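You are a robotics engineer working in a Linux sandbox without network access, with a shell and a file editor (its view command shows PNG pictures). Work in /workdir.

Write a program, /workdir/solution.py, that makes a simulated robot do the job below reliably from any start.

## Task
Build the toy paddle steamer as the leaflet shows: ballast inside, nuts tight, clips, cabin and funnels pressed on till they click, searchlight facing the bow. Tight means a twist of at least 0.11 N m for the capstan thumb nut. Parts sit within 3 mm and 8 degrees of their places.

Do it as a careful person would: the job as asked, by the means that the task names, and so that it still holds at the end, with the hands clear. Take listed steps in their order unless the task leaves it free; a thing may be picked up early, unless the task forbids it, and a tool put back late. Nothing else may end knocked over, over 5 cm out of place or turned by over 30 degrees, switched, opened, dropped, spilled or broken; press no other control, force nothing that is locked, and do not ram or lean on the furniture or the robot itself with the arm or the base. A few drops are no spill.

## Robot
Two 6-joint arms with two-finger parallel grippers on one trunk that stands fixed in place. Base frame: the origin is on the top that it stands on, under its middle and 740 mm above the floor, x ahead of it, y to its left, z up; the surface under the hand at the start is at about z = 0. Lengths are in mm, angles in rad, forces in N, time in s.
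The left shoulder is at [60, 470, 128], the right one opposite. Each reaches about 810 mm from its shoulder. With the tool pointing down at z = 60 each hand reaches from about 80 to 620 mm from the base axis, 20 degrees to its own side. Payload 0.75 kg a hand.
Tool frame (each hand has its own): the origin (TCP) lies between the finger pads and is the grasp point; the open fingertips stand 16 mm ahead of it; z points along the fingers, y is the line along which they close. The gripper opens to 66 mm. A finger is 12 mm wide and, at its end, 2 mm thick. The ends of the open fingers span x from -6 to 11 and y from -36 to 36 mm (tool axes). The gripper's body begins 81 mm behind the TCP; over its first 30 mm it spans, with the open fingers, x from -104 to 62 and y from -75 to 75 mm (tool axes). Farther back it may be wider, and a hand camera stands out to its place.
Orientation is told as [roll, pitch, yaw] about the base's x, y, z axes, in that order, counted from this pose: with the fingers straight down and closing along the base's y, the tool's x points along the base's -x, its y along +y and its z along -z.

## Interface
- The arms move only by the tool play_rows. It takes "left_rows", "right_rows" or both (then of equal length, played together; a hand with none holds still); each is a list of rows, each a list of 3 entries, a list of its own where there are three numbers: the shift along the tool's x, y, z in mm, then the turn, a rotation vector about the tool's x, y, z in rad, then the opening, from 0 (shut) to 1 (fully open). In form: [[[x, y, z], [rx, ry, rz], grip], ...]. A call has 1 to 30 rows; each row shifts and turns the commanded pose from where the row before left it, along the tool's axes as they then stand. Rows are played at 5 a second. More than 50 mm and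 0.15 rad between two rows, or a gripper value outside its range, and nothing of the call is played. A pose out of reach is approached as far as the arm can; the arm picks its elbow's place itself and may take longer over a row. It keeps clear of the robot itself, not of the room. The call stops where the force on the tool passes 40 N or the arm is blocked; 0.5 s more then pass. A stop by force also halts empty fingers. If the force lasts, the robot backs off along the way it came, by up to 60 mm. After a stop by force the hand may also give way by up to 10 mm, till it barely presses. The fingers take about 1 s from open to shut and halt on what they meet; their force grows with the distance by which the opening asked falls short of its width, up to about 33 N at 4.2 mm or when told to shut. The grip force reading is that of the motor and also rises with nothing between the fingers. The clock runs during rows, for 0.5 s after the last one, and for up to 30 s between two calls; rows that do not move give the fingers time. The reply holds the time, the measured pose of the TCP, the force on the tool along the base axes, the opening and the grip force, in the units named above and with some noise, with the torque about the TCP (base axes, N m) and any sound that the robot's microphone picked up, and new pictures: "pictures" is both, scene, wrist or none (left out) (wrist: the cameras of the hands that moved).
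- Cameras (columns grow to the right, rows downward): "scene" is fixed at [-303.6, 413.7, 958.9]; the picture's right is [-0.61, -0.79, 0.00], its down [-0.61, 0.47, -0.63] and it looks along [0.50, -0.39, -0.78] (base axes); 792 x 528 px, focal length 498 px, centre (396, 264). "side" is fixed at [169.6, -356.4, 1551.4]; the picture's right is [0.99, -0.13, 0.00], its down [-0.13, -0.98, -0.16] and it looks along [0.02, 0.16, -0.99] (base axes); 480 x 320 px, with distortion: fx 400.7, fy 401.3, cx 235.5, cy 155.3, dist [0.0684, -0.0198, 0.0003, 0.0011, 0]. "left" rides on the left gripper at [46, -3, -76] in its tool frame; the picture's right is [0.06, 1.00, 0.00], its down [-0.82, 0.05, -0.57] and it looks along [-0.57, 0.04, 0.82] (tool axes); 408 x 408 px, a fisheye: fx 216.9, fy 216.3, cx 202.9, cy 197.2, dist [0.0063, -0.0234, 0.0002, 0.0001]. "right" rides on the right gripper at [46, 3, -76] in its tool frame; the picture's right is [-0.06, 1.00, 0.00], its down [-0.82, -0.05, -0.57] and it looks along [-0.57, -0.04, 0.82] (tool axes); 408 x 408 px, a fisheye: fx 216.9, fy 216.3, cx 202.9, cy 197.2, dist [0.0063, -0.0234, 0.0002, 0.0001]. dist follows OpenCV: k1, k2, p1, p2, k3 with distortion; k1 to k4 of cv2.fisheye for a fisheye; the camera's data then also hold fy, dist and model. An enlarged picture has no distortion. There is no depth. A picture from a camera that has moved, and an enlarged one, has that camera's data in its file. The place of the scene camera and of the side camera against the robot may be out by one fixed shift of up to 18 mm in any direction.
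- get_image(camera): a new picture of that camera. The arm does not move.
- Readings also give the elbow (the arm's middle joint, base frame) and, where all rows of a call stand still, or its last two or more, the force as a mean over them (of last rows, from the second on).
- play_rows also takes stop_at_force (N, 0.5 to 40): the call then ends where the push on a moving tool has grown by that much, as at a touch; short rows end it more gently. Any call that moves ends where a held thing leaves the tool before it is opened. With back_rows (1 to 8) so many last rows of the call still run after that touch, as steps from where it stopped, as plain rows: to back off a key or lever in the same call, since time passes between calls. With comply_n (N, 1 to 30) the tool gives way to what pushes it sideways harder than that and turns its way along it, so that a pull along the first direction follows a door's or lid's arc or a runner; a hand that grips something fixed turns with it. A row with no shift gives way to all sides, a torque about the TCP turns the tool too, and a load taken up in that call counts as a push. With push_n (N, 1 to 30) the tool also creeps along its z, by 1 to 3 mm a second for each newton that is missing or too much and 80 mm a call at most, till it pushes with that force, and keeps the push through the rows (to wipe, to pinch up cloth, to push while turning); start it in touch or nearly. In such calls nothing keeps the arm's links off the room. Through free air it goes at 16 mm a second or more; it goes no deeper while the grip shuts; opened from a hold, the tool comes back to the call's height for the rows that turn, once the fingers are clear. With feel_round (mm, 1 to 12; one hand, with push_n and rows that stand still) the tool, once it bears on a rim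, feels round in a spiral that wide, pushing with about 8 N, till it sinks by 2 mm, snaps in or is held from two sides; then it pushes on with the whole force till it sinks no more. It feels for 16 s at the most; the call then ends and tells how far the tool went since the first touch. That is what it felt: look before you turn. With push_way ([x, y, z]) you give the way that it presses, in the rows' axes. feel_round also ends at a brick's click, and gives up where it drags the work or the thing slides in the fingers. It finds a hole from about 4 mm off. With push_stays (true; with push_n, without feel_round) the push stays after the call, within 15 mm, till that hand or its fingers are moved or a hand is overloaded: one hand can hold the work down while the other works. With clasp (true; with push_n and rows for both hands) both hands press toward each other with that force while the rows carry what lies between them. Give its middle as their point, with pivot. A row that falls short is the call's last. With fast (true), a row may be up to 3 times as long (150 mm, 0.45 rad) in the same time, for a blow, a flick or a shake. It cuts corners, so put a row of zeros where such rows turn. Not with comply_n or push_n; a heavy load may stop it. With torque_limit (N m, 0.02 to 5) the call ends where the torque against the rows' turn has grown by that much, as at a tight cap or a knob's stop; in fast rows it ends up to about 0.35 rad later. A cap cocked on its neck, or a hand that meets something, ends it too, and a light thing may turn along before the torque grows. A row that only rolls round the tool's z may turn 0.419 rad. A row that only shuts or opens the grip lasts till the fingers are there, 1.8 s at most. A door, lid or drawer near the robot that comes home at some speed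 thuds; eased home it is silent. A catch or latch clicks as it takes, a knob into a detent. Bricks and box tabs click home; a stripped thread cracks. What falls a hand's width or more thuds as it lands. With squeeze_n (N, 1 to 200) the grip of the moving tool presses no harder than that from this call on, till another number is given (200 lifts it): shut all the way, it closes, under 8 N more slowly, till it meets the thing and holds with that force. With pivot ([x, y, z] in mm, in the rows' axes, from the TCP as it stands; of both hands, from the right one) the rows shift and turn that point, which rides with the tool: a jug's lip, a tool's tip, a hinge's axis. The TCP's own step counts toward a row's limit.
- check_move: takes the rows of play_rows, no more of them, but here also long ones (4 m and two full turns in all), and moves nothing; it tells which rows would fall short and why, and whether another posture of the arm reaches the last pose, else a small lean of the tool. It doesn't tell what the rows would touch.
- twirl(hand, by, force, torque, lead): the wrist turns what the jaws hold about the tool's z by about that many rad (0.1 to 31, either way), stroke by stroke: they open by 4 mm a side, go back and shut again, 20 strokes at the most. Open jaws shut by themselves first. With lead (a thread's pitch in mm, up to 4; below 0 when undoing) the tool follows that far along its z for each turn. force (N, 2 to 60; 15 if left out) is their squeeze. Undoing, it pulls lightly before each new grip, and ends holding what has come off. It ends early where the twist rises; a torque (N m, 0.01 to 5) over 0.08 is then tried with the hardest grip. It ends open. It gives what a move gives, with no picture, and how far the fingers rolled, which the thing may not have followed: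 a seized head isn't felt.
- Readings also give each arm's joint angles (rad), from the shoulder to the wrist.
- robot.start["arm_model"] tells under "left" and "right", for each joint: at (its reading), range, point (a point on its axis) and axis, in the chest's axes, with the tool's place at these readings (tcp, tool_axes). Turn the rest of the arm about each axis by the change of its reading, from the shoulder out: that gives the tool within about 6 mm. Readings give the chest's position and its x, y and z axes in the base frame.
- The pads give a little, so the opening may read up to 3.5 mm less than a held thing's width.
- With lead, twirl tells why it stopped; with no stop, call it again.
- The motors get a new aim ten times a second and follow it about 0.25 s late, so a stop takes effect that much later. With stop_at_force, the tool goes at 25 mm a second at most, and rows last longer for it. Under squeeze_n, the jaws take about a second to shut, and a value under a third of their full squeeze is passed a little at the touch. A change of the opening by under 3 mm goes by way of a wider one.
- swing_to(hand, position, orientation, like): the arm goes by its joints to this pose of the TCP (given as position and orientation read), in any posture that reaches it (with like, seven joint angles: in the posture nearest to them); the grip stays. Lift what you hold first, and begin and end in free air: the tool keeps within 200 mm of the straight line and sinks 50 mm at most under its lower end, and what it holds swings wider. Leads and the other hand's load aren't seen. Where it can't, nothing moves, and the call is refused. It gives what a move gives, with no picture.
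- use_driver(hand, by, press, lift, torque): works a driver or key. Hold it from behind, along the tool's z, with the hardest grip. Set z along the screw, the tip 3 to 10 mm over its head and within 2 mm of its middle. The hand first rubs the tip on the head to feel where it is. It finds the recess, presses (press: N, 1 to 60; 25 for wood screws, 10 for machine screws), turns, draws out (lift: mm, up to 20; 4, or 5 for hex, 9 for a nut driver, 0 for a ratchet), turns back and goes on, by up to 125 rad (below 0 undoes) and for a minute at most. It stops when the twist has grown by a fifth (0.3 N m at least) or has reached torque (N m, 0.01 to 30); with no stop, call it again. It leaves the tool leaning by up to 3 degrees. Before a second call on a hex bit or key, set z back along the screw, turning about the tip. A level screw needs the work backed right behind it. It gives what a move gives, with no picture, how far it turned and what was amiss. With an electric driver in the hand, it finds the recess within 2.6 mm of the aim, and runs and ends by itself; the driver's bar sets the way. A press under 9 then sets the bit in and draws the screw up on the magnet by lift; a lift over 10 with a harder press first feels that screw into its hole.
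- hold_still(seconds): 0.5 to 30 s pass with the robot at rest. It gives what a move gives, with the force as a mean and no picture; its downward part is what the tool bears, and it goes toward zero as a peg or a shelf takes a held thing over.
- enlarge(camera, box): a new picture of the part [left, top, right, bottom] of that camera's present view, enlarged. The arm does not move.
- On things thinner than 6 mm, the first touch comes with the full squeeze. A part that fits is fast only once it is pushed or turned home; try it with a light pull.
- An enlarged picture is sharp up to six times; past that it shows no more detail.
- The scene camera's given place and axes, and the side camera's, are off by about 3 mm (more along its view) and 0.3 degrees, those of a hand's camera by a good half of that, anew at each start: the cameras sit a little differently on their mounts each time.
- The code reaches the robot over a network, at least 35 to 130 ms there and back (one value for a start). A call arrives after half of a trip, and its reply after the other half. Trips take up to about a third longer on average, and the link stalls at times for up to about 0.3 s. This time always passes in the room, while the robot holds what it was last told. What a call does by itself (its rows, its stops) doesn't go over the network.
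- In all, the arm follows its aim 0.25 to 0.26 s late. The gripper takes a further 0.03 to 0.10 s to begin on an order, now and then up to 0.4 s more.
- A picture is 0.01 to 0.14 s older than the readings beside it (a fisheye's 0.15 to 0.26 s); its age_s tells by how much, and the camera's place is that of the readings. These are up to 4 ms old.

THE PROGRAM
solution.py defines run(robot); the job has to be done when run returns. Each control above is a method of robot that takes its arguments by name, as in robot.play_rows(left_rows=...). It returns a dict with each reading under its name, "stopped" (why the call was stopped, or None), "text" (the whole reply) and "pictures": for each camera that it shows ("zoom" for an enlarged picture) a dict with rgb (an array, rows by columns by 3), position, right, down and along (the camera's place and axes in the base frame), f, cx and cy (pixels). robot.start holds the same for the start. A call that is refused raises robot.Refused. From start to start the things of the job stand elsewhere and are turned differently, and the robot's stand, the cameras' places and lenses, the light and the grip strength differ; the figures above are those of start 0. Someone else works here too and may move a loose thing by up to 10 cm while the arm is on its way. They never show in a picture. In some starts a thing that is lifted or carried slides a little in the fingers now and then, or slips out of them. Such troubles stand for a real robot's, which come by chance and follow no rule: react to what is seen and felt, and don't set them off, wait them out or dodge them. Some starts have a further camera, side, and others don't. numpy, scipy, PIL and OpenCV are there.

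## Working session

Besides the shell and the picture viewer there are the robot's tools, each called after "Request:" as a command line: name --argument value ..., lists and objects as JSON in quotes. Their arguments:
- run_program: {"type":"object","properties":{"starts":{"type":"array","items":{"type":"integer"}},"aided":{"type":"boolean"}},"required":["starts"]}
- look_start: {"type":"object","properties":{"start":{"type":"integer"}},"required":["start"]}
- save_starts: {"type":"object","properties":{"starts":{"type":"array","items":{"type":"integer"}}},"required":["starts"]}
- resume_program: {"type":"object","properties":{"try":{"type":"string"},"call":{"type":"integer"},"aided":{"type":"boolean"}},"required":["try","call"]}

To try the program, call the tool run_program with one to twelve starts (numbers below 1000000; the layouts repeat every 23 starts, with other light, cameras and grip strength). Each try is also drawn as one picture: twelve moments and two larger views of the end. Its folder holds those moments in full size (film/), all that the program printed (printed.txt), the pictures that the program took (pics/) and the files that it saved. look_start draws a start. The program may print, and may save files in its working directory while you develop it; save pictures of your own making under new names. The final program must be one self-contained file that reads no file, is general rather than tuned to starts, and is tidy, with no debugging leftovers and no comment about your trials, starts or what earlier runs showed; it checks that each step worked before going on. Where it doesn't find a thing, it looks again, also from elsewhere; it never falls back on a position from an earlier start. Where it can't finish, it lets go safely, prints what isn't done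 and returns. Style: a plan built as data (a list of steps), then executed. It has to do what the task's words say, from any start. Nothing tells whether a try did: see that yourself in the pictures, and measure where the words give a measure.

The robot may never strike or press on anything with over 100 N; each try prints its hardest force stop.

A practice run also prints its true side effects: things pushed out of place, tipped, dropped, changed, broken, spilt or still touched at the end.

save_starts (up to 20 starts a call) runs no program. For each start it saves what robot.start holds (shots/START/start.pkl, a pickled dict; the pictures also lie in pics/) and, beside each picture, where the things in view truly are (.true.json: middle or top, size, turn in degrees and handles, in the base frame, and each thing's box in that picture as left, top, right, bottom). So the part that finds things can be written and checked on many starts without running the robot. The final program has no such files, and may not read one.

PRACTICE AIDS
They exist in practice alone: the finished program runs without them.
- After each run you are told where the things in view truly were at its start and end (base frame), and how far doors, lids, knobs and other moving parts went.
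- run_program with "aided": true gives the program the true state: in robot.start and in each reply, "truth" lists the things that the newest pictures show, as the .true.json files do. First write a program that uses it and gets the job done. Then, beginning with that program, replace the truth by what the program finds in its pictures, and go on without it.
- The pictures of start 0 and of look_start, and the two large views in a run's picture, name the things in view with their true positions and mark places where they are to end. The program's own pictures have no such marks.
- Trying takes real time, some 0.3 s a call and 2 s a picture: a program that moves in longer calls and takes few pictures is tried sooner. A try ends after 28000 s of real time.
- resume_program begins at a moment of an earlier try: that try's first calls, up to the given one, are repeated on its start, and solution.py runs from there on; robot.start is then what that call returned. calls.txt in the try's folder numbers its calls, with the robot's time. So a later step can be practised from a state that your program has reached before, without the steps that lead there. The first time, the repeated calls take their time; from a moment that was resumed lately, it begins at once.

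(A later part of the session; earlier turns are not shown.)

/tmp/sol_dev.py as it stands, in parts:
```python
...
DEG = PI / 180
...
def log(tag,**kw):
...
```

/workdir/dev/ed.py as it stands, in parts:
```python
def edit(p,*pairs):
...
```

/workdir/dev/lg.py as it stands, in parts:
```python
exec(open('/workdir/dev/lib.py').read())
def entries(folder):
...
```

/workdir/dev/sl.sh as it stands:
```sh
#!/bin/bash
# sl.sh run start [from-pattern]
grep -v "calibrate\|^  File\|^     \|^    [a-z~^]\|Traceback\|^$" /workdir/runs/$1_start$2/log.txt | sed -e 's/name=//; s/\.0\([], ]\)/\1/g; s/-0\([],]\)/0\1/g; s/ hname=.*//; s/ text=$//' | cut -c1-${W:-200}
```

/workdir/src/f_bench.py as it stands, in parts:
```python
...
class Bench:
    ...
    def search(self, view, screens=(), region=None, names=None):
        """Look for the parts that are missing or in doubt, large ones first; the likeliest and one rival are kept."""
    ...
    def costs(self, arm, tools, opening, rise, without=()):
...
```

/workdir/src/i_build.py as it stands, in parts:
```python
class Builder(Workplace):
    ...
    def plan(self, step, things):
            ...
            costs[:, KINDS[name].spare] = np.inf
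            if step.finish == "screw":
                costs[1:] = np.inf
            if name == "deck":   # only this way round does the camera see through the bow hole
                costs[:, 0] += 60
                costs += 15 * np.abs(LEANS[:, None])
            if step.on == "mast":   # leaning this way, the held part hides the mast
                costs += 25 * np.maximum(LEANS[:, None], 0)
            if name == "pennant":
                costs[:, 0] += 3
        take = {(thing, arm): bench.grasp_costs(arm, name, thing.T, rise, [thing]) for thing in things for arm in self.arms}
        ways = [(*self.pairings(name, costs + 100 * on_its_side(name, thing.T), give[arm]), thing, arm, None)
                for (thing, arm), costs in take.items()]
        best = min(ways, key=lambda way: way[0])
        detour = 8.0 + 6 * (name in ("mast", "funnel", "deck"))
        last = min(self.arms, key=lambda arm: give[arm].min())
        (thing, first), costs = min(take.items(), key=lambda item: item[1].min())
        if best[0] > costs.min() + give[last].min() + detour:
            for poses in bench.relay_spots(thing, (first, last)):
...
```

```bash
cd /workdir; awk 'length($0)>140 {print FILENAME": "FNR": "$0}' src/*.py | grep -v "# dev$"; cat src/d_arm.py
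```

```text
src/f_bench.py: 247:         worth = np.minimum(room.max(axis=0), 45) - 0.4 * np.maximum(reach.max(axis=0) - 490, 0) - 0.4 * np.maximum(260 - reach.min(axis=0), 0)
src/h_job.py: 200:                 [norm(TABLE - arm.tool[:3, 3]) + 400 * (np.abs(arm.q - self.parking(arm)).max() < 0.15) for arm in self.arms], axis=0) / 2000


# ---------------------------------------------------------------- arms

STIFFNESS = np.array([160.0, 200.0, 400.0, 58.0, 145.0, 14.0]) * 1000   # N mm per rad, joint by joint
SLACK = np.array([1.8, 16.0, 6.0, 1.5, 2.2, 2.0]) / 1000                # half of each joint's friction band, rad
OFFSET_SPREAD = np.array([1.0, 2.0, 2.0, 3.0, 3.0, 3.0]) * DEG          # how far the joints may be from their readings
FULL_OPENING = 66.0
BEARING = 14.0   # N of upward force that friction alone does not show


class Trouble(Exception):
    """A step cannot go on as planned."""


class NoWay(Trouble):
    """The arm has not moved, as it finds no clear way."""


class Balked(Trouble):
    """The hand does not get to where it is sent."""


class Lost(Trouble):
    """The part has left the fingers."""


class Listening:
    """The robot, with a count of the snap fits that its microphone has heard take and come loose."""

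    def __init__(self, robot):
        self.robot, self.start = robot, robot.start
        self.snaps, self.pops, self.popped_last = 0, 0, False

    def call(self, control, **arguments):
        try:
            reply = getattr(self.robot, control)(**arguments)
        except self.robot.Refused as refusal:
            raise Trouble(f"the robot refuses: {refusal}") from refusal
        heard = " ".join(line for line in reply.get("text", "").splitlines() if line.startswith("heard"))
        self.snaps += heard.count("snap")
        self.pops += heard.count("pop")
        if "snap" in heard or "pop" in heard:
            self.popped_last = heard.rfind("pop") > heard.rfind("snap")
        return reply

    def picture(self, camera, box=None):
        if box is None:
            return self.call("get_image", camera=camera)["pictures"][camera]
        return self.call("enlarge", camera=camera, box=box)["pictures"]["zoom"]


def turned(axis, angles):
    c, s = np.cos(angles), np.sin(angles)
    R = np.zeros(np.shape(angles) + (3, 3))
    i, j = (axis + 1) % 3, (axis + 2) % 3
    R[..., axis, axis], R[..., i, i], R[..., j, j], R[..., j, i], R[..., i, j] = 1, c, c, s, -s
    return R


class Chain:
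    """Base turn, two links and a roll-pitch-roll wrist. All joints at zero point straight up."""

    def __init__(self, model, chest, tool):
        used = [i for i, axis in enumerate(model["axis"]) if norm(np.array(axis)) > 0.5]
        points = apply(chest, np.array(model["point"])[used])
        self.shoulder = points[1]
        self.upper, self.fore = norm(points[2] - points[1]), norm(points[4] - points[2])
        self.hand = norm(apply(chest, model["tcp"]) - points[4])
        rest = np.array(model["at"])[used]
        signs = np.sign(np.sum(self.jacobian(self.solve(tool))[3:].T * np.array(model["axis"])[used], axis=1))
        q = self.solve(tool, signs * rest)
        limits = q[:, None] + signs[:, None] * (np.array(model["range"])[used] - rest[:, None])
        self.low, self.high = limits.min(axis=1), limits.max(axis=1)
        self.joints = lambda readings: q + signs * (np.array(readings)[used] - rest)

    def frames(self, q):
        """Each joint's axes after its turn, and the elbow, wrist and tool points."""
        axes = [turned(2, q[..., 0])]
        for i, axis in enumerate((1, 1, 2, 1, 2), 1):
            axes.append(axes[-1] @ turned(axis, q[..., i]))
        elbow = self.shoulder + self.upper * axes[1][..., 2]
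        wrist = elbow + self.fore * axes[2][..., 2]
        return axes, elbow, wrist, wrist + self.hand * axes[5][..., 2]

    def forward(self, q):
        axes, _, _, tip = self.frames(q)
        T = np.zeros(q.shape[:-1] + (4, 4))
        T[..., :3, :3], T[..., :3, 3], T[..., 3, 3] = axes[5], tip, 1
        return T

    def jacobian(self, q, point=None):
        axes, elbow, wrist, tip = self.frames(q)
        spins = np.array([R[:, k] for R, k in zip(axes, (2, 1, 1, 2, 1, 2))])
        pivots = np.array([self.shoulder, self.shoulder, elbow, wrist, wrist, wrist])
        return np.c_[np.cross(spins, (tip if point is None else point) - pivots), spins].T

    def solve(self, T, near=None):
        """Joint angles for tool poses, elbow up; not a number where they are out of reach."""
        w = T[..., :3, 3] - self.hand * T[..., :3, 2] - self.shoulder
        cosine = (np.sum(w ** 2, axis=-1) - self.upper ** 2 - self.fore ** 2) / (2 * self.upper * self.fore)
        bend = np.where(np.abs(cosine) < 1, np.arccos(np.clip(cosine, -1, 1)), np.nan)
        turn = np.arctan2(w[..., 1], w[..., 0])
        lean = (np.arctan2(np.hypot(w[..., 0], w[..., 1]), w[..., 2])
                - np.arctan2(self.fore * np.sin(bend), self.upper + self.fore * cosine))
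        R = np.swapaxes(turned(2, turn) @ turned(1, lean + bend), -1, -2) @ T[..., :3, :3]
        q = np.stack([turn, lean, bend, np.arctan2(R[..., 1, 2], R[..., 0, 2]),
                      np.arccos(np.clip(R[..., 2, 2], -1, 1)), np.arctan2(R[..., 2, 1], -R[..., 2, 0])], axis=-1)
        return q if near is None else near + wrap(q - near)

    def room(self, q):
        """How far the joints are from their limits and from stretched postures, in rad; below 0 if beyond."""
        room = np.minimum(q - np.maximum(self.low, [-2.1, -9, 0.3, -1.6, 0.2, -9]),
                          np.minimum(self.high, [2.1, 9, 9, 1.6, 9, 9]) - q).min(axis=-1)
        return np.nan_to_num(room, nan=-1.0)

    def elbow_corners(self, q):
        """Two points at the upper arm's far end, which stands out behind the elbow."""
        axes, elbow, _, _ = self.frames(q)
        return elbow[..., None, :] + np.array([[-59, 25, -12], [-59, -25, -12]]) @ np.swapaxes(axes[1], -1, -2)


def between(A, B, count):
    """Poses along the straight way from A to B, without A."""
    step = gap(A, B)
    return np.array([nudged(A, step * k / count) for k in range(1, count + 1)])


class Arm:
    """One arm. Poses and joint angles are the true ones as far as the offsets are known."""

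    def __init__(self, robot, side):
        self.robot, self.side, start = robot, side, robot.start
        chest = pose(start["chest position"], np.array(start["chest axes"]).T)
        self.chain = Chain(start["arm_model"][side], chest, self.told_pose(start))
        self.lens = View(start["pictures"][side])
        self.told_mount = inv(self.told_pose(start)) @ self.lens.T
        self.mount = self.told_mount.copy()
        self.offsets = np.zeros(6)
        self.opening, self.wood, self.hemmed_in = 1.0, None, False
        self.read(start)
        self.forget_aim()

    def told_pose(self, reply):
        axes = Rotation.from_euler("xyz", reply[self.side + "_orientation"]).as_matrix() @ DOWNWARD
        return pose(reply[self.side + "_position"], axes)

    def read(self, reply):
        angles = self.chain.joints(reply[self.side + "_joint angles"])
        solved = self.chain.solve(self.told_pose(reply), angles)
        self.told = solved if np.all(np.abs(solved - angles) < 0.05) else angles
        self.width = reply[self.side + "_gripper_width"]
        self.force = np.array(reply.get(self.side + "_mean force", reply[self.side + "_force"]))
        self.twist = -self.told_pose(reply)[:3, 2] @ reply[self.side + "_wrist_torque"]
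        self.reply = reply  # dev
        trace(self)  # dev

    @property
    def q(self):
        return self.told + self.offsets

    @property
    def tool(self):
        return self.chain.forward(self.q)

    def wound_up(self):
        """How far the motors' aim lies beyond the first three joints, from the force they report."""
        wrist = self.chain.frames(self.told)[2]
        return -self.chain.jacobian(self.told, wrist)[:3].T @ self.force / STIFFNESS

    def forget_aim(self):
        """After a stop the motors' aim is no longer the one sent: reckon it anew."""
        self.aim = self.told + self.wound_up()
        self.edges = np.array([-SLACK, SLACK])
        self.heading = np.zeros(6)

    def send(self, aims, rest=1, **options):
        """Play the motors' aims, one a row where the row limits allow it. Returns why it stopped, if it did."""
        rows, before = [], self.chain.forward(self.aim)
        for T in self.chain.forward(np.array(aims)):
            step = gap(before, T)
            count = int(max(norm(step[:3]) / 49, norm(step[3:]) / 0.147)) + 1
            for after in between(before, T, count):
                row = inv(before) @ after
                rows.append([row[:3, 3].tolist(), rotvec(row).tolist(), self.opening])
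                before = after
        return self.play(rows, aims[-1], rest, **options)

    def roll(self, angle, pace=0.41, rest=2, **options):
        """Turn the last joint alone, by at most the pace a row."""
        count = int(abs(angle) / pace) + 1
        self.heading[5] = np.sign(angle)
        rows = [[[0, 0, 0], [0, 0, angle / count], self.opening]] * count
        return self.play(rows, self.aim + angle * np.eye(6)[5], rest, **options)

    def play(self, rows, aim, rest, **options):
        rows = rows + [[[0, 0, 0], [0, 0, 0], self.opening]] * rest
        for first in range(0, len(rows), 30):
            reply = self.robot.call("play_rows", **{self.side + "_rows": rows[first:first + 30]}, **options)
            self.aim = np.array(aim)
            self.read(reply)
            self.hemmed_in = "would meet the robot" in reply.get("text", "")
            if reply["stopped"] or "out of reach" in reply.get("text", ""):
                self.forget_aim()
                return reply["stopped"]
        if np.any(np.abs(self.aim - self.told - self.wound_up()) > 0.15):
            self.forget_aim()
        return None

    def follow(self, path, rest=1, free=True):
        """Go along joint angles, always aiming past them by the friction that is in the way."""
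        path, start = np.array(path) - self.offsets, self.told
        heading, lead, aims, turns = self.heading, self.aim - self.told, [], np.zeros(6, bool)
        moving = np.zeros(6, bool)
        for before, after in zip([start, *path], path):
            ahead = (after if len(path) > 12 else path[-1]) - before
            now = np.abs(ahead) > 0.0003
            turns = np.where(now, np.sign(ahead) != heading, turns) | (turns & (len(path) <= 12))
            heading = np.where(now, np.sign(ahead), heading)
            lead = np.where(now, np.where(heading > 0, self.edges[1], self.edges[0]), lead)
            moving |= now
            if not aims and turns.any():
                aims.append(start + lead)
            aims.append(after + lead)
        self.heading = heading
        stopped = self.send(aims, rest)
        if free and not stopped and self.heading.any() and self.force[2] < BEARING:
            self.learn_friction(moving, turns & (np.abs(path[-1] - start) < 0.06))
        return stopped

    def learn_friction(self, moved, turned_back):
        """A joint that has just moved rests at one edge of its friction band."""
        for j in np.flatnonzero(moved):
            this = int(self.heading[j] > 0)
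            change = self.aim[j] - self.told[j] - self.edges[this, j]
            width = self.edges[1, j] - self.edges[0, j] + self.heading[j] * change * turned_back[j]
            self.edges[this, j] += change
            self.edges[1 - this, j] = self.edges[this, j] - self.heading[j] * np.clip(width, 0.6 * SLACK[j], 3 * SLACK[j])

    def line(self, T, speed=150.0, rest=2, free=True):
        step = gap(self.tool, T)
        count = int(max(norm(step[:3]), 300 * norm(step[3:])) / (0.2 * speed)) + 1
        path = self.chain.solve(between(self.tool, T, count), self.q)
        if self.chain.room(path[-1]) < -0.1 or np.isnan(path).any():
            raise Trouble("a pose is out of reach")
        return self.follow(path, rest, free)

    def settle(self, T, within=1.2, speed=60.0, tries=3):
        """Bring the tool to a pose, correcting until the readings agree or it bears on something.

        The large joints stick and overshoot, so the wrist corrects what it can, and each try asks for less.
        """
        miss = np.full(6, np.inf)
        for k in range(tries):
            by_wrist = abs(miss[2]) < within and norm(miss[:2]) < 3 and norm(miss[3:5]) < 1.5 * DEG
            if self.nudge(T[:3, 3], 0.8 * miss[[0, 1, 5]]) if by_wrist else self.line(T, speed, rest=3):
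                raise Trouble("the arm was stopped on its way")
            miss = gap(self.tool, T)
            if self.force[2] > BEARING:
                return self.ease()
            if max(norm(miss[:3]), 80 * abs(miss[5]), 50 * norm(miss[3:5])) < within * (1 + 0.3 * k):
                break

    def rise(self, height):
        """Go straight up; slantwise where the robot's own body is in the way, by the shoulder where the arm cannot."""
        goal = lifted(self.tool, height)
        away = min(goal[:3, 3] * [1, 1, 0], (goal[:3, 3] - self.chain.shoulder) * [1, 1, 0], key=norm)
        try:
            self.line(goal, speed=80)
            if self.hemmed_in:
                self.line(pose(15 * unit(away)) @ lifted(self.tool, 5), speed=80)
                self.line(pose(25 * unit(away)) @ goal, speed=80)
        except Trouble:
            self.dip(self.tool[:3, 3], -height)

    def wrist_turn(self, point, step):
        """The turns of the wrist's joints that shift a point of the tool in x and y and turn the tool about z."""
        return np.r_[0, 0, 0, np.linalg.solve(self.chain.jacobian(self.q, point)[[0, 1, 5], 3:], step)]

    def nudge(self, point, step, free=True):
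        """A fine correction by the wrist alone, whose joints have the least friction."""
        return self.follow([self.q + self.wrist_turn(point, step)], 3, free)

    def relax(self):
        """Take the aim of the shoulder and elbow into the middle of their friction, where they do not creep."""
        middle = self.told + self.edges.mean(axis=0)
        self.send([self.aim + (middle - self.aim) * [0, 1, 0.5, 0, 0, 0]], rest=2)

    def way_down(self, point):
        """How a point of the tool moves per mm that it sinks when the shoulder alone turns, and that turn."""
        swing = self.chain.jacobian(self.q, point)[:3, 1]
        return swing / -swing[2], -1 / swing[2]

    def dip(self, point, depth, straight_after=np.inf, rest=3):
        """Lower or raise a point of the tool by the shoulder alone: with the other joints at rest it strays least.

        Past a given depth the wrist makes up for the shoulder's arc.
        """
        way, turn = self.way_down(point)
        sunk = np.linspace(0, depth, int(abs(depth) / 4) + 2)
        aims = self.aim + np.maximum(sunk - straight_after, 0)[:, None] * self.wrist_turn(point, [-way[0], -way[1], 0])
        edge = self.told[1] + self.edges[int(depth > 0), 1]
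        aims[:, 1] = (max(edge, self.aim[1]) if depth > 0 else edge) + sunk * turn
        self.heading[1] = np.sign(depth)
        return self.send(aims, rest)

    def wiggle(self, point, angle):
        """Turn to and fro about the upright through a point, so that a part bearing on a rim can slide in."""
        turn = self.wrist_turn(point, [0, 0, angle])
        self.heading = np.zeros(6)
        return self.send([self.aim + share * turn for share in (0.5, 1, 1, 0, -1, -1, 0, 0.6, 0, -0.3, 0)], rest=3)

    def pressing(self, point, force):
        """The motors' aim at which the tool, resting as it is, pushes with a force at a point."""
        lead = self.chain.jacobian(self.q, point)[:3].T @ force / STIFFNESS
        return self.told + self.edges.mean(axis=0) + lead + np.clip(lead, -SLACK, SLACK)

    def press(self, point, newtons, rest=3):
        self.heading = np.zeros(6)
        return self.send(np.linspace(self.aim, self.pressing(point, -newtons * UP), 5)[1:], rest)

    def ease(self):
        """Stop pushing, and stay."""
        self.heading = np.zeros(6)
        self.send(np.linspace(self.aim, self.told + self.edges.mean(axis=0), 3)[1:])

    def grip(self, width, **options):
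        self.opening = float(np.clip(width / FULL_OPENING, 0, 1))
        self.send([self.aim], **options)

    def camera(self, q=None):
        return self.chain.forward(self.q if q is None else q) @ self.mount

    def fingers(self):
        return [(mesh, self.tool @ at(y=side * self.width / 2)) for mesh, side in zip(FINGERS, (1, -1))]

    def links(self, q):
        """Rough bodies of the whole arm, which hide the table from the fixed camera."""
        axes, elbow, _, tip = self.chain.frames(q)
        origins = self.chain.shoulder, self.chain.shoulder, elbow, tip
        return [(mesh, pose(origin, axes[k])) for mesh, origin, k in zip(LINKS, origins, (0, 1, 2, 5))]

    def placed(self, picture):
        view = View(picture, self.wood)
        view.told = self.chain.solve(view.T @ inv(self.told_mount), self.told)
        if not np.all(np.abs(view.told - self.told) < 0.05):
            view.told = self.told
        view.T, view.fingers = self.camera(view.told + self.offsets), self.fingers()
        return view

    def look(self, points=None, margin=6.0):
        """A picture of the hand's camera: the whole of it, or enlarged round some points."""
        self.lens.T = self.camera()
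        box = None if points is None else self.lens.box(points, margin)
        whole = box is None or box[2] - box[0] > 0.75 * self.lens.size[0]
        return self.placed(self.robot.picture(self.side, None if whole else box))
```

```bash
cd /workdir; sed -n 270,292p src/i_build.py; W=170 dev/sl.sh 047 105 | awk '/^#485 /,/wheelhouse/' | cut -c1-150 | head -70
```

```text
            return 0.0
        return norm(slid)

    def enter(self, step, mouth):
        """Start the held part on its peg or in its hole. Returns whether it went in."""
        arm, bite, hover = self.holder, np.clip(step.depth - 1, 7, 10), max(-self.sunk(mouth), 0)
        point, play = mouth[:3, 3], min(2.5 / self.held.mesh.radius, 0.15)
        pivot = apply(mouth, [BOW_HOLE * (step.name == "deck"), 0, 0])
        for action in (lambda: arm.dip(point + hover * UP, hover + bite, hover + 2), lambda: arm.wiggle(pivot, play),
                       lambda: arm.press(point, 2.0) or arm.wiggle(pivot, play)):
            action()
            if self.clicked() or step.name == "ballast":
                return True
            slid = self.pushed_back()
            miss = gap(mouth, arm.tool @ self.in_hand)  # dev
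            log("dip", name=step.name, miss=np.r_[miss[:3] @ levelled(arm.tool @ pose(axes=DOWNWARD))[:3, :3], miss[3:] / DEG], slid=slid)  # dev
            if (arm.tool @ self.in_hand)[2, 2] < np.cos(12 * DEG):
                break
            if self.sunk(mouth) > min(step.depth / 2, 4):
                return True
            if slid > 3:
                break
        return False
#485 t2003 c1231 trim tries=5 miss=[0.44,-0.33,0,-0.26,0.2,-0.04] above=2.33
#486 t2005 c1233 held funnel support=[0.91,0.91] seen=254 moved=[-0.15,0.08,0.08,0,0,0]
#487 t2005 c1233 dip funnel miss=[-0.21,-0.19,1.77,-0.01,-0.21,0.1] slid=0.19
#488 t2009 c1235 held funnel support=[0.91,0.91] seen=262 moved=[0.2,-0.11,0.16,0,0,0]
#489 t2009 c1235 dip funnel miss=[-1.24,-0.02,1.5,0.04,-0.6,-0.16] slid=0.28
#490 t2015 c1238 held funnel support=[0.92,0.92] seen=260 moved=[-0.37,-0.09,-0.27,0,-0.01,0.01]
#491 t2015 c1238 dip funnel miss=[0.19,0.72,1.77,-0.12,-0.11,-0.74] slid=0.47
#492 t2020 c1242 boat support=0.88 moved=[0.16,-0.63,0.33,0,0,0]
#493 t2020 c1243 held funnel support=[0.91,0.91] seen=261 moved=[0.06,-0.73,-0.07,0.01,0,0]
#494 t2020 c1243 mouth cabin support=1 seen=41 moved=[-0.41,-0.02,0,0,0,0]
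#495 t2024 c1246 held funnel support=[0.9,0.9] seen=254 moved=[-0.54,-0.33,-0.09,0.01,0,0]
#496 t2024 c1246 mouth cabin support=1 seen=48 moved=[-0.56,-0.03,-0.02,0,0,0]
#497 t2038 c1255 trim tries=8 miss=[-0.4,0.13,0,0.08,-0.35,0.11] above=2.81
#498 t2040 c1257 held funnel support=[0.91,0.91] seen=256 moved=[-0.16,0.35,0.07,0,0,0]
#499 t2040 c1257 dip funnel miss=[1.93,0.37,1.09,-0.37,0.37,-0.08] slid=0.39
#500 t2045 c1259 held funnel support=[0.92,0.92] seen=258 moved=[0.52,0.19,0.27,0,0.01,0]
#501 t2045 c1259 dip funnel miss=[0.05,0.78,0.98,-0.24,-0.2,-0.04] slid=0.62
#502 t2051 c1262 held funnel support=[0.9,0.9] seen=246 moved=[-0.74,-0.67,-0.7,0.01,-0.01,0.01]
#503 t2051 c1262 dip funnel miss=[3.93,0.72,1.54,-0.11,1.02,-0.92] slid=1.22
#504 t2056 c1266 boat support=0.87 moved=[-0.33,-0.13,0.5,0,0,0]
#505 t2056 c1267 held funnel support=[0.88,0.88] seen=254 moved=[0.32,-0.18,0.35,0,0,-0.01]
#506 t2056 c1267 mouth cabin support=1 seen=44 moved=[-0.28,-0.01,0,0,0,0]
#507 t2063 c1272 held funnel support=[0.89,0.89] seen=257 moved=[-0.01,0.49,0.19,0,0,-0.01]
#508 t2063 c1272 mouth cabin support=0.99 seen=59 moved=[-0.28,-0.01,-0.01,0,0,-0.01]
#509 t2078 c1282 trim tries=9 miss=[-0.64,0.4,0,-0.22,0.68,0.01] above=4.85
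#510 t2080 c1284 held funnel support=[0.91,0.91] seen=253 moved=[0.26,0.67,0.53,-0.01,0.01,0]
#511 t2080 c1284 dip funnel miss=[-4.58,-0.61,0.19,0.54,-1.14,0.1] slid=0.89
#512 t2084 c1286 held funnel support=[0.91,0.91] seen=253 moved=[0.15,0.1,-0.09,0,0,-0.01]
#513 t2084 c1286 dip funnel miss=[-7.12,-1.39,0.2,0.77,-1.64,0.5] slid=0.21
#514 t2091 c1289 held funnel support=[0.92,0.92] seen=273 moved=[0.45,0.9,0.07,-0.01,0.01,-0.01]
#515 t2091 c1289 dip funnel miss=[-7.92,-4.24,-0.74,0.98,-2.05,1.32] slid=1.01
#516 t2094 c1291 trouble what=Trouble('the funnel does not go on')
#517 t2104 c1295 held funnel support=[0.87,0.87] seen=239 moved=[-1.93,-3.55,-2.1,0.03,-0.03,0.03]
#518 t2110 c1298 down funnel z=1.04
#519 t2114 c1301 plan funnel cost=0 lean=0 yaw=285 side=left at=[140,-40,0] relay=None
#520 t2128 c1306 locate funnel score=0.76 moved=[-3.63,0.19,1.18,-0.01,0,0]
#521 t2132 c1309 close funnel score=0.66 moved=[-0.33,-0.4,1.03,0,0,-0.04]
#522 t2143 c1316 grip funnel width=16.4 miss=[-0.35,-1.42,-1.11,0,0,0] shift=[-0.1,-0.5,0,0,0,0]
#523 t2148 c1319 boat support=0.81 moved=[0.15,0.23,0.31,0,0.01,-0.01]
#524 t2148 c1320 held funnel support=[0.81,0.81] seen=242 moved=[0.08,0.46,-0.1,-0.01,0,0]
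#525 t2148 c1320 mouth cabin support=0.91 seen=182 moved=[0.53,-0.11,-0.12,0,0,0]
#526 t2154 c1324 held funnel support=[0.81,0.81] seen=245 moved=[0.11,-0.09,-0.16,0,0,0]
#527 t2154 c1324 mouth cabin support=0.98 seen=112 moved=[0.23,-0.17,0.05,0,0,0]
#528 t2170 c1334 trim tries=9 miss=[-0.45,-0.28,0,-0.11,0.15,-0.37] above=3.65
   TEXT heard: snap play_rows 1335
#529 t2172 c1335 ease left=1.53 astray=-0.69 force=[-5.23,6.87,-0.47]
#530 t2174 c1336 press newtons=8 left=1.33 force=[3.58,-4.72,10.61] heard=snap
#531 t2180 c1341 boat support=0.8 moved=[-0.32,0.24,-0.3,0,0,0]
#532 t2180 c1342 seat funnel support=0.94 paint=0.59 across=0.27 along=-2.56 turn=[-0.47,-0.82,-2.02]
== step 12 wheelhouse call 1342 t 2180 cpu 134
```

```bash
cd /workdir; python3 dev/lg.py 047_start105 343 345 347 349 355 357 473 475 525 527 w=1600 | tail -3
```

```text
(no output)
```

View /workdir/pics/m.png

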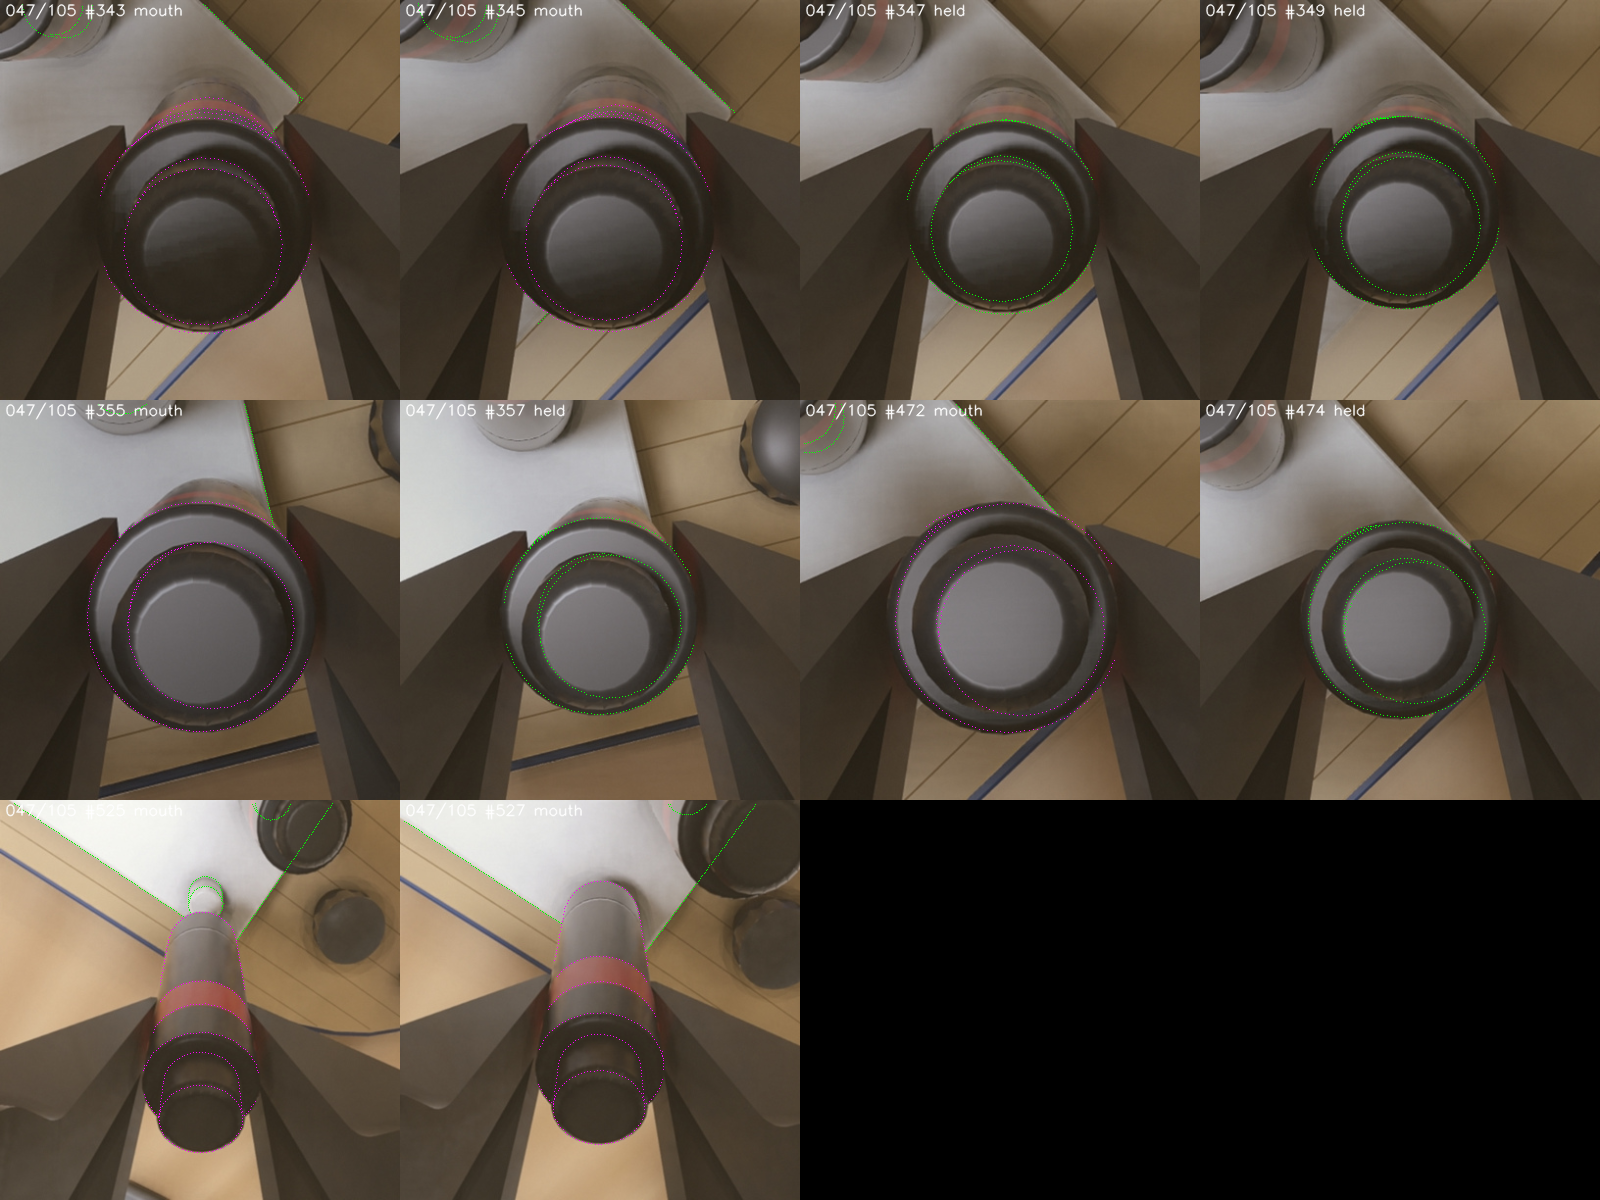

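```bash
cd /workdir; cat > dev/k30.py <<'E'
import re,glob,collections
stat=collections.defaultdict(list)
for f in sorted(glob.glob('/workdir/runs/*_start*/log.txt')):
    r=int(f.split('/')[-2][:3])
    if r<24 or 32<=r<=46: continue
    cur=None
    for l in open(f):
        w=l.split()
        if not l.startswith('#') or len(w)<5: continue
        if w[3]=='plan':
            name=re.search(r'name=(.*?) cost',l).group(1); lean=round(float(re.search(r'lean=(\S+)',l).group(1)))
            key=(name,lean); cur=None
        if w[3]=='trim':
            if cur is None: cur=[0,f.split('/')[-2]]; stat[key].append(cur)
            cur[0]+=1
names=sorted({k[0] for k in stat})
for n in names:
    print(n.ljust(13),' | '.join(f"{k[1]}: n{len(v)} m{sum(x[0] for x in v)/len(v):.1f} max{max(x[0] for x in v)}" for k,v in sorted(stat.items()) if k[0]==n))
for k,v in stat.items():
    for x in v:
        if x[0]>=4: print(k,x)
E
python3 dev/k30.py; grep -n "LEANS" src/*.py | head -20; grep -n "def grasp_pose" -A14 src/*.py; grep -n "def costs" -A40 src/f_bench.py
```

```text
ballast       -30: n2 m1.0 max1 | -20: n8 m1.0 max1 | -10: n8 m1.0 max1 | 0: n63 m1.0 max1 | 10: n2 m1.0 max1
basket        -30: n4 m1.5 max2 | -20: n9 m1.1 max2 | -10: n10 m1.0 max1 | 0: n51 m1.0 max2
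cabin         -30: n3 m1.0 max1 | -20: n3 m1.0 max1 | -10: n11 m1.5 max4 | 0: n56 m1.1 max3 | 10: n3 m1.3 max2
clip          -40: n3 m1.0 max1 | -30: n3 m1.0 max1 | -20: n10 m1.1 max2 | -10: n9 m1.0 max1 | 0: n105 m1.0 max2 | 10: n23 m1.0 max1 | 20: n6 m1.0 max1 | 30: n5 m1.0 max1 | 40: n4 m1.5 max2
crown         -40: n1 m1.0 max1 | -30: n4 m1.0 max1 | -20: n13 m1.1 max2 | -10: n52 m1.0 max2 | 0: n57 m1.0 max2 | 10: n17 m1.0 max1 | 20: n3 m1.0 max1 | 30: n5 m1.2 max2
deck          -20: n1 m2.0 max2 | 0: n53 m1.4 max5 | 10: n12 m1.6 max5 | 20: n11 m1.4 max3 | 30: n2 m1.0 max1
funnel        -40: n1 m1.0 max1 | -30: n2 m1.0 max1 | -20: n4 m1.0 max1 | -10: n36 m1.0 max1 | 0: n95 m1.0 max2 | 10: n11 m1.1 max2 | 20: n3 m5.0 max7 | 30: n2 m1.0 max1
life ring     -20: n2 m1.5 max2 | -10: n6 m1.2 max2 | 0: n60 m1.1 max2 | 10: n19 m1.0 max1 | 20: n39 m1.0 max1 | 30: n34 m1.5 max7
mast          -50: n1 m1.0 max1 | -10: n2 m1.0 max1 | 0: n69 m1.0 max1 | 10: n1 m2.0 max2 | 40: n3 m1.3 max2
nut           0: n156 m1.4 max7
paddle wheel  0: n67 m1.0 max1 | 10: n4 m1.0 max1 | 20: n8 m1.2 max2 | 30: n4 m1.0 max1
pennant       -30: n3 m1.0 max1 | -20: n10 m1.0 max1 | -10: n5 m1.0 max1 | 0: n62 m1.0 max2 | 10: n1 m1.0 max1
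roof          -20: n11 m1.5 max7 | -10: n6 m1.2 max2 | 0: n25 m1.0 max1 | 10: n16 m1.0 max1 | 20: n17 m1.0 max1 | 30: n1 m1.0 max1
searchlight   -40: n1 m1.0 max1 | -30: n6 m1.0 max1 | -20: n3 m1.0 max1 | -10: n7 m1.4 max4 | 0: n33 m1.2 max3 | 10: n7 m1.0 max1 | 20: n18 m1.1 max2 | 30: n3 m1.7 max3
wheelhouse    -30: n2 m1.0 max1 | -20: n12 m1.1 max2 | -10: n12 m1.1 max2 | 0: n28 m1.0 max1 | 10: n13 m1.1 max2 | 20: n9 m1.0 max1 | 40: n1 m1.0 max1
('nut', 0) [5, '025_start24']
('nut', 0) [7, '026_start59']
('nut', 0) [4, '031_start92']
('deck', 0) [4, '024_start25']
('deck', 0) [5, '025_start24']
('deck', 0) [4, '026_start48']
('deck', 0) [4, '047_start102']
('life ring', 30) [7, '025_start35']
('life ring', 30) [7, '025_start39']
('life ring', 30) [4, '028_start61']
('deck', 10) [5, '028_start45']
('cabin', -10) [4, '028_start43']
('roof', -20) [7, '025_start39']
('searchlight', -10) [4, '029_start55']
('funnel', 20) [7, '047_start105']
('funnel', 20) [7, '047_start105']
src/f_bench.py:11:LEANS = np.array([0, 10, -10, 20, -20, 30, -30, 40, -40, 50, -50, 80, -80]) * DEG
src/f_bench.py:192:        tools = T @ np.array([[grasp_pose(name, yaw, lean) for yaw in KINDS[name].yaws] for lean in LEANS])
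src/f_bench.py:194:        return costs + (LEANS[:, None] / (20 * DEG)) ** 2 + 6 * KINDS[name].spare
src/i_build.py:40:                costs += 15 * np.abs(LEANS[:, None])
src/i_build.py:42:                costs += 25 * np.maximum(LEANS[:, None], 0)
src/i_build.py:57:                    onward = (there[last][np.abs(LEANS) < 1].min() + 40 if on_its_side(name, T)
src/i_build.py:64:        log("plan", name=name, cost=cost, lean=LEANS[lean] / DEG, yaw=KINDS[name].yaws[yaw] / DEG, side=arm.side, at=thing.T[:3, 3], relay=None if relay is None else relay[:3, 3])  # dev
src/i_build.py:67:        return thing, arm, grasp_pose(name, KINDS[name].yaws[yaw], LEANS[lean]), KINDS[name].widths[yaw], relay
src/i_build.py:367:                          for lean in LEANS[:5] for yaw in SQUARELY])
src/f_bench.py:35:def grasp_pose(name, yaw, lean):
src/f_bench.py-36-    """The tool's pose in the frame of a part that it holds; at a steep slant, short of the floor that it may lie on."""
src/f_bench.py-37-    kind = KINDS[name]
src/f_bench.py-38-    pad = 0.0 if name == "nut" else 3.0
src/f_bench.py-39-    deep = min(kind.deep, kind.width / 2 - 3) if kind.falls and abs(lean) > 35 * DEG else kind.deep
src/f_bench.py-40-    return at(0, 0, kind.height, yaw) @ pose(axes=rot([0, lean, 0]) @ DOWNWARD) @ at(-pad, 0, deep - FINGER_LENGTH)
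src/f_bench.py-41-
src/f_bench.py-42-
src/f_bench.py-43-def roomy_opening(name):
src/f_bench.py-44-    return min(KINDS[name].width + (8 if name == "ballast" else 11), FULL_OPENING)
src/f_bench.py-45-
src/f_bench.py-46-
src/f_bench.py-47-def footprint(mesh, T):
src/f_bench.py-48-    """Points round and on a posed body."""
src/f_bench.py-49-    points = apply(T, mesh.points)
169:    def costs(self, arm, tools, opening, rise, without=()):
170-        """How awkward it is to come down onto each tool pose: near the joints' limits or things, jaws aslant, or tried in vain."""
171-        tools = np.array(tools)
172-        flat = tools.reshape(-1, 4, 4)
173-        stages = np.repeat(flat[:, None], 3, axis=1)
174-        stages[..., 2, 3] += [0, min(rise, 25), rise]
175-        q = arm.chain.solve(stages)
176-        room = np.minimum(arm.chain.room(q), np.nan_to_num(self.elbow_room(arm, q)) / 150).min(axis=1)
177-        cost = np.where(room > 0.03, (np.maximum(0.3 - room, 0) / 0.15) ** 2 + (flat[:, 2, 1] / 0.1) ** 2, np.inf)
178-        fit = np.flatnonzero(np.isfinite(cost))
179-        if len(fit):
180-            balls = hand_balls(opening)
181-            margin = self.margins(stages[fit, :2], balls, without).min(axis=1)
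182-            wanted = 3 + 0.7 * np.minimum(balls[:, 3], 10)
183-            cost[fit] += np.sum(0.4 * np.clip(1 - margin / wanted, 0, 1) ** 2 + 3 * np.maximum(-margin, 0), axis=1)
184-            cost[fit] += 0.03 * q[fit, 0, 5] ** 2 + 0.3 * np.maximum(4 - self.own_room(arm, q[fit]).min(axis=1), 0) ** 2
185-        for T in self.shunned:
186-            alike = norm((flat - T)[:, :3, :3].reshape(-1, 9)) < 0.4, np.abs(flat[:, :3, 1] @ T[:3, 1]) > 0.95
187-            cost += 4 * (norm(flat[:, :3, 3] - T[:3, 3]) < 25) * np.sum(alike, axis=0)
188-        return cost.reshape(tools.shape[:-2])
189-
190-    def grasp_costs(self, arm, name, T, rise, without=()):
191-        """Costs by lean and yaw of holding a part at pose T."""
192-        tools = T @ np.array([[grasp_pose(name, yaw, lean) for yaw in KINDS[name].yaws] for lean in LEANS])
193-        costs = self.costs(arm, tools, roomy_opening(name), rise, without)
194-        return costs + (LEANS[:, None] / (20 * DEG)) ** 2 + 6 * KINDS[name].spare
195-
196-    def route(self, arm, goal, load, leeway):
197-        """Joint angles from here to the goal, as low as leaves room for the hand and what it carries.
198-
199-        Where no way has all the room that is wanted, the best may fall short of it by the leeway.
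200-        """
201-        balls = hand_balls(FULL_OPENING)
202-        balls = balls if load is None else np.r_[balls, load]
203-        start, best = arm.q, None
204-        ends = self.margins(arm.chain.forward(np.array([start, goal])), balls).min(axis=1)
205-        for swing_in, height, pull_in in itertools.product((0, 1), (0, 150, 190, 230, 270, 310, 350), (1.0, 0.8, 1.4)):
206-            corners = [raised(arm.chain, q, height, pull_in) for q in (start, goal)]
207-            inward = [q + (np.clip(q[0], *sorted(-np.sign(arm.chain.shoulder[1]) * np.array([0.35, 1.0]))) - q[0]) * np.eye(6)[0]
208-                      for q in corners]
209-            corners = [start, corners[0], *inward * swing_in, corners[1], goal]
```

```bash
cd /workdir; grep -H "plan name=funnel" runs/02[4-9]*/log.txt runs/03[01]*/log.txt runs/047*/log.txt | grep -E "lean=(20|30|40)" | cut -c1-150; python3 - <<'E'
import sys
sys.path.insert(0,'/workdir/dev'); from ed import edit
edit('src/i_build.py',("""            if name == "pennant":
                costs[:, 0] += 3
""","""            if name == "funnel":   # and here its own foot, behind the collar
                costs += 10 * (LEANS[:, None] > 15 * DEG)
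            if name == "pennant":
                costs[:, 0] += 3
"""))
E
sed -n 240,252p src/f_bench.py; sed -n 192,204p src/h_job.py; head -30 dev/lg.py
```

```text
runs/026_start59/log.txt:#311 t1316 c849 plan name=funnel cost=7.55 lean=30.0 yaw=0.0 side=right at=[392.27,-231.14,3.6] relay=None
runs/026_start59/log.txt:#318 t1356 c871 plan name=funnel cost=7.54 lean=30.0 yaw=0.0 side=right at=[437.54,-458.18,0.0] relay=None
runs/047_start102/log.txt:#376 t1482 c947 plan name=funnel cost=2.13 lean=20.0 yaw=30.0 side=right at=[394.25,-267.01,1.62] relay=None
runs/047_start105/log.txt:#317 t1429 c852 plan name=funnel cost=5.72 lean=30.0 yaw=0.0 side=right at=[395.28,-234.01,0.79] relay=None
runs/047_start105/log.txt:#337 t1524 c908 plan name=funnel cost=3.71 lean=20.0 yaw=60.0 side=right at=[395.37,-170.14,0.46] relay=None
runs/047_start105/log.txt:#429 t1823 c1106 plan name=funnel cost=3.97 lean=20.0 yaw=75.0 side=right at=[390.0,-190.0,4.0] relay=None
runs/047_start105/log.txt:#431 t1826 c1108 plan name=funnel cost=3.97 lean=20.0 yaw=75.0 side=right at=[385.63,-182.62,4.17] relay=None
        floor = np.minimum(self.side_room(TABLE, thing), distance_to(self.unexplained(10, 4)))
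        grid, order, mesh = TABLE[40:134:2, ::2].reshape(-1, 3), KINDS[thing.name].order, thing.mesh
        stances = [at(yaw=yaw * DEG) for yaw in (np.arange(0, 360 / order, 30) if order in (1, 2, 4) else [0])]
        if on_its_side(thing.name, thing.T):
            stances += [centred(mesh, A) for A in turnings(thing.name, lying=True)[::6]]
        room = np.array([on_map(floor, grid[:, None] + footprint(mesh, T)).min(axis=1) for T in stances])
        reach = np.array([norm(grid[:, :2] - arm.chain.shoulder[:2]) for arm in arms])
        worth = np.minimum(room.max(axis=0), 45) - 0.4 * np.maximum(reach.max(axis=0) - 490, 0) - 0.4 * np.maximum(260 - reach.min(axis=0), 0)
        worth = worth - 0.01 * norm(grid - thing.T[:3, 3]) - 1000 * (room.max(axis=0) < 6)
        for _ in range(6):
            best = np.argmax(worth)
            if worth[best] > -100:
                yield at(*grid[best, :2], floor_level(grid[best], self.things)) @ np.array(stances)[room[:, best] >= 6]
            todo = cells if until_found else cells & ~self.bench.bare
            todo = cv2.morphologyEx(todo.astype(np.uint8), cv2.MORPH_OPEN, np.ones((4, 4))) > 0
            for thing in self.bench.loose():
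                todo |= (norm(TABLE[..., :2] - thing.middle[:2]) < 40) & (thing.score < SURE) & (thing.name in self.bench.wanted())
            todo = (todo & ~done).astype(np.float32)
            if not todo.any() or (until_found and not self.bench.lacks(until_found)):
                break
            worth = cv2.GaussianBlur(todo, (0, 0), 12) ** 0.3 - np.min(
                [norm(TABLE - arm.tool[:3, 3]) + 400 * (np.abs(arm.q - self.parking(arm)).max() < 0.15) for arm in self.arms], axis=0) / 2000
            point = TABLE.reshape(-1, 3)[np.argmax(np.where(cv2.GaussianBlur(todo, (0, 0), 8) > 0.002, worth, -9))]
            point = TABLE[(todo > 0) & (norm(TABLE - point) < max(110, norm(TABLE[todo > 0] - point).min() + 20))].mean(axis=0)
            self.inspect(point)
            done |= norm(TABLE - point) < 112
exec(open('/workdir/dev/lib.py').read())
def entries(folder):
    out=[]
    with open(f'/workdir/runs/{folder}/log.pkl','rb') as f:
        while True:
            try: out.append(pickle.load(f))
            except (EOFError,pickle.UnpicklingError): return out
def view_of(kw):
    v=View.__new__(View);d=dict(kw['view']);v.rgb=cv2.imdecode(d.pop('jpg'),1)[...,::-1].copy();v.fingers=list(zip(FINGERS,d.pop('fingerT')));v.__dict__.update(d);v.cache={};return v
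def picture(tag,kw,size=None,lines=True):
    v=view_of(kw);k=size/v.size[0]
    im=cv2.resize(v.rgb,None,fx=k,fy=k,interpolation=cv2.INTER_CUBIC if k>1 else cv2.INTER_AREA)
    if not lines: return im
    bodies=[]
    if 'things' in kw: bodies=[(MESHES[n],T) for n,T,s in kw['things']]
    elif 'T' in kw: bodies=[(MESHES[kw.get('name','hull')],kw['T'])]
    held=[(MESHES[kw['hname']],kw['held'])] if 'held' in kw else []
    for b in bodies:
        try: draw(v,[b],v.fingers+held+[x for x in bodies if x is not b and x[0] not in (MESHES['hull tray'],MESHES['fittings tray'])],k,im,count=500)
        except Exception as e: pass
    for b in held: draw(v,[b],v.fingers,k,im,col=(255,0,255),count=500)
    if 'things' in kw and tag in('scene','inspect'):
        for n,T,s in kw['things']:
            u=v.project(T[:3,3])*k
            if np.all(np.abs(u)<5000): cv2.putText(im,f'{n} {s:.2f}',(int(u[0])+8,int(u[1])+18),0,.45,(255,255,0),1,cv2.LINE_AA)
    return im
if __name__=='__main__' and len(sys.argv)>2 and sys.argv[0].endswith('lg.py'):
    # lg.py folder n1 n2 ... | folder:n ...
    n=sum(a.isdigit() for a in sys.argv[1:]);ims=[];folder=None;cache={};lines=True;W=1600
    for a in sys.argv[1:]:
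```

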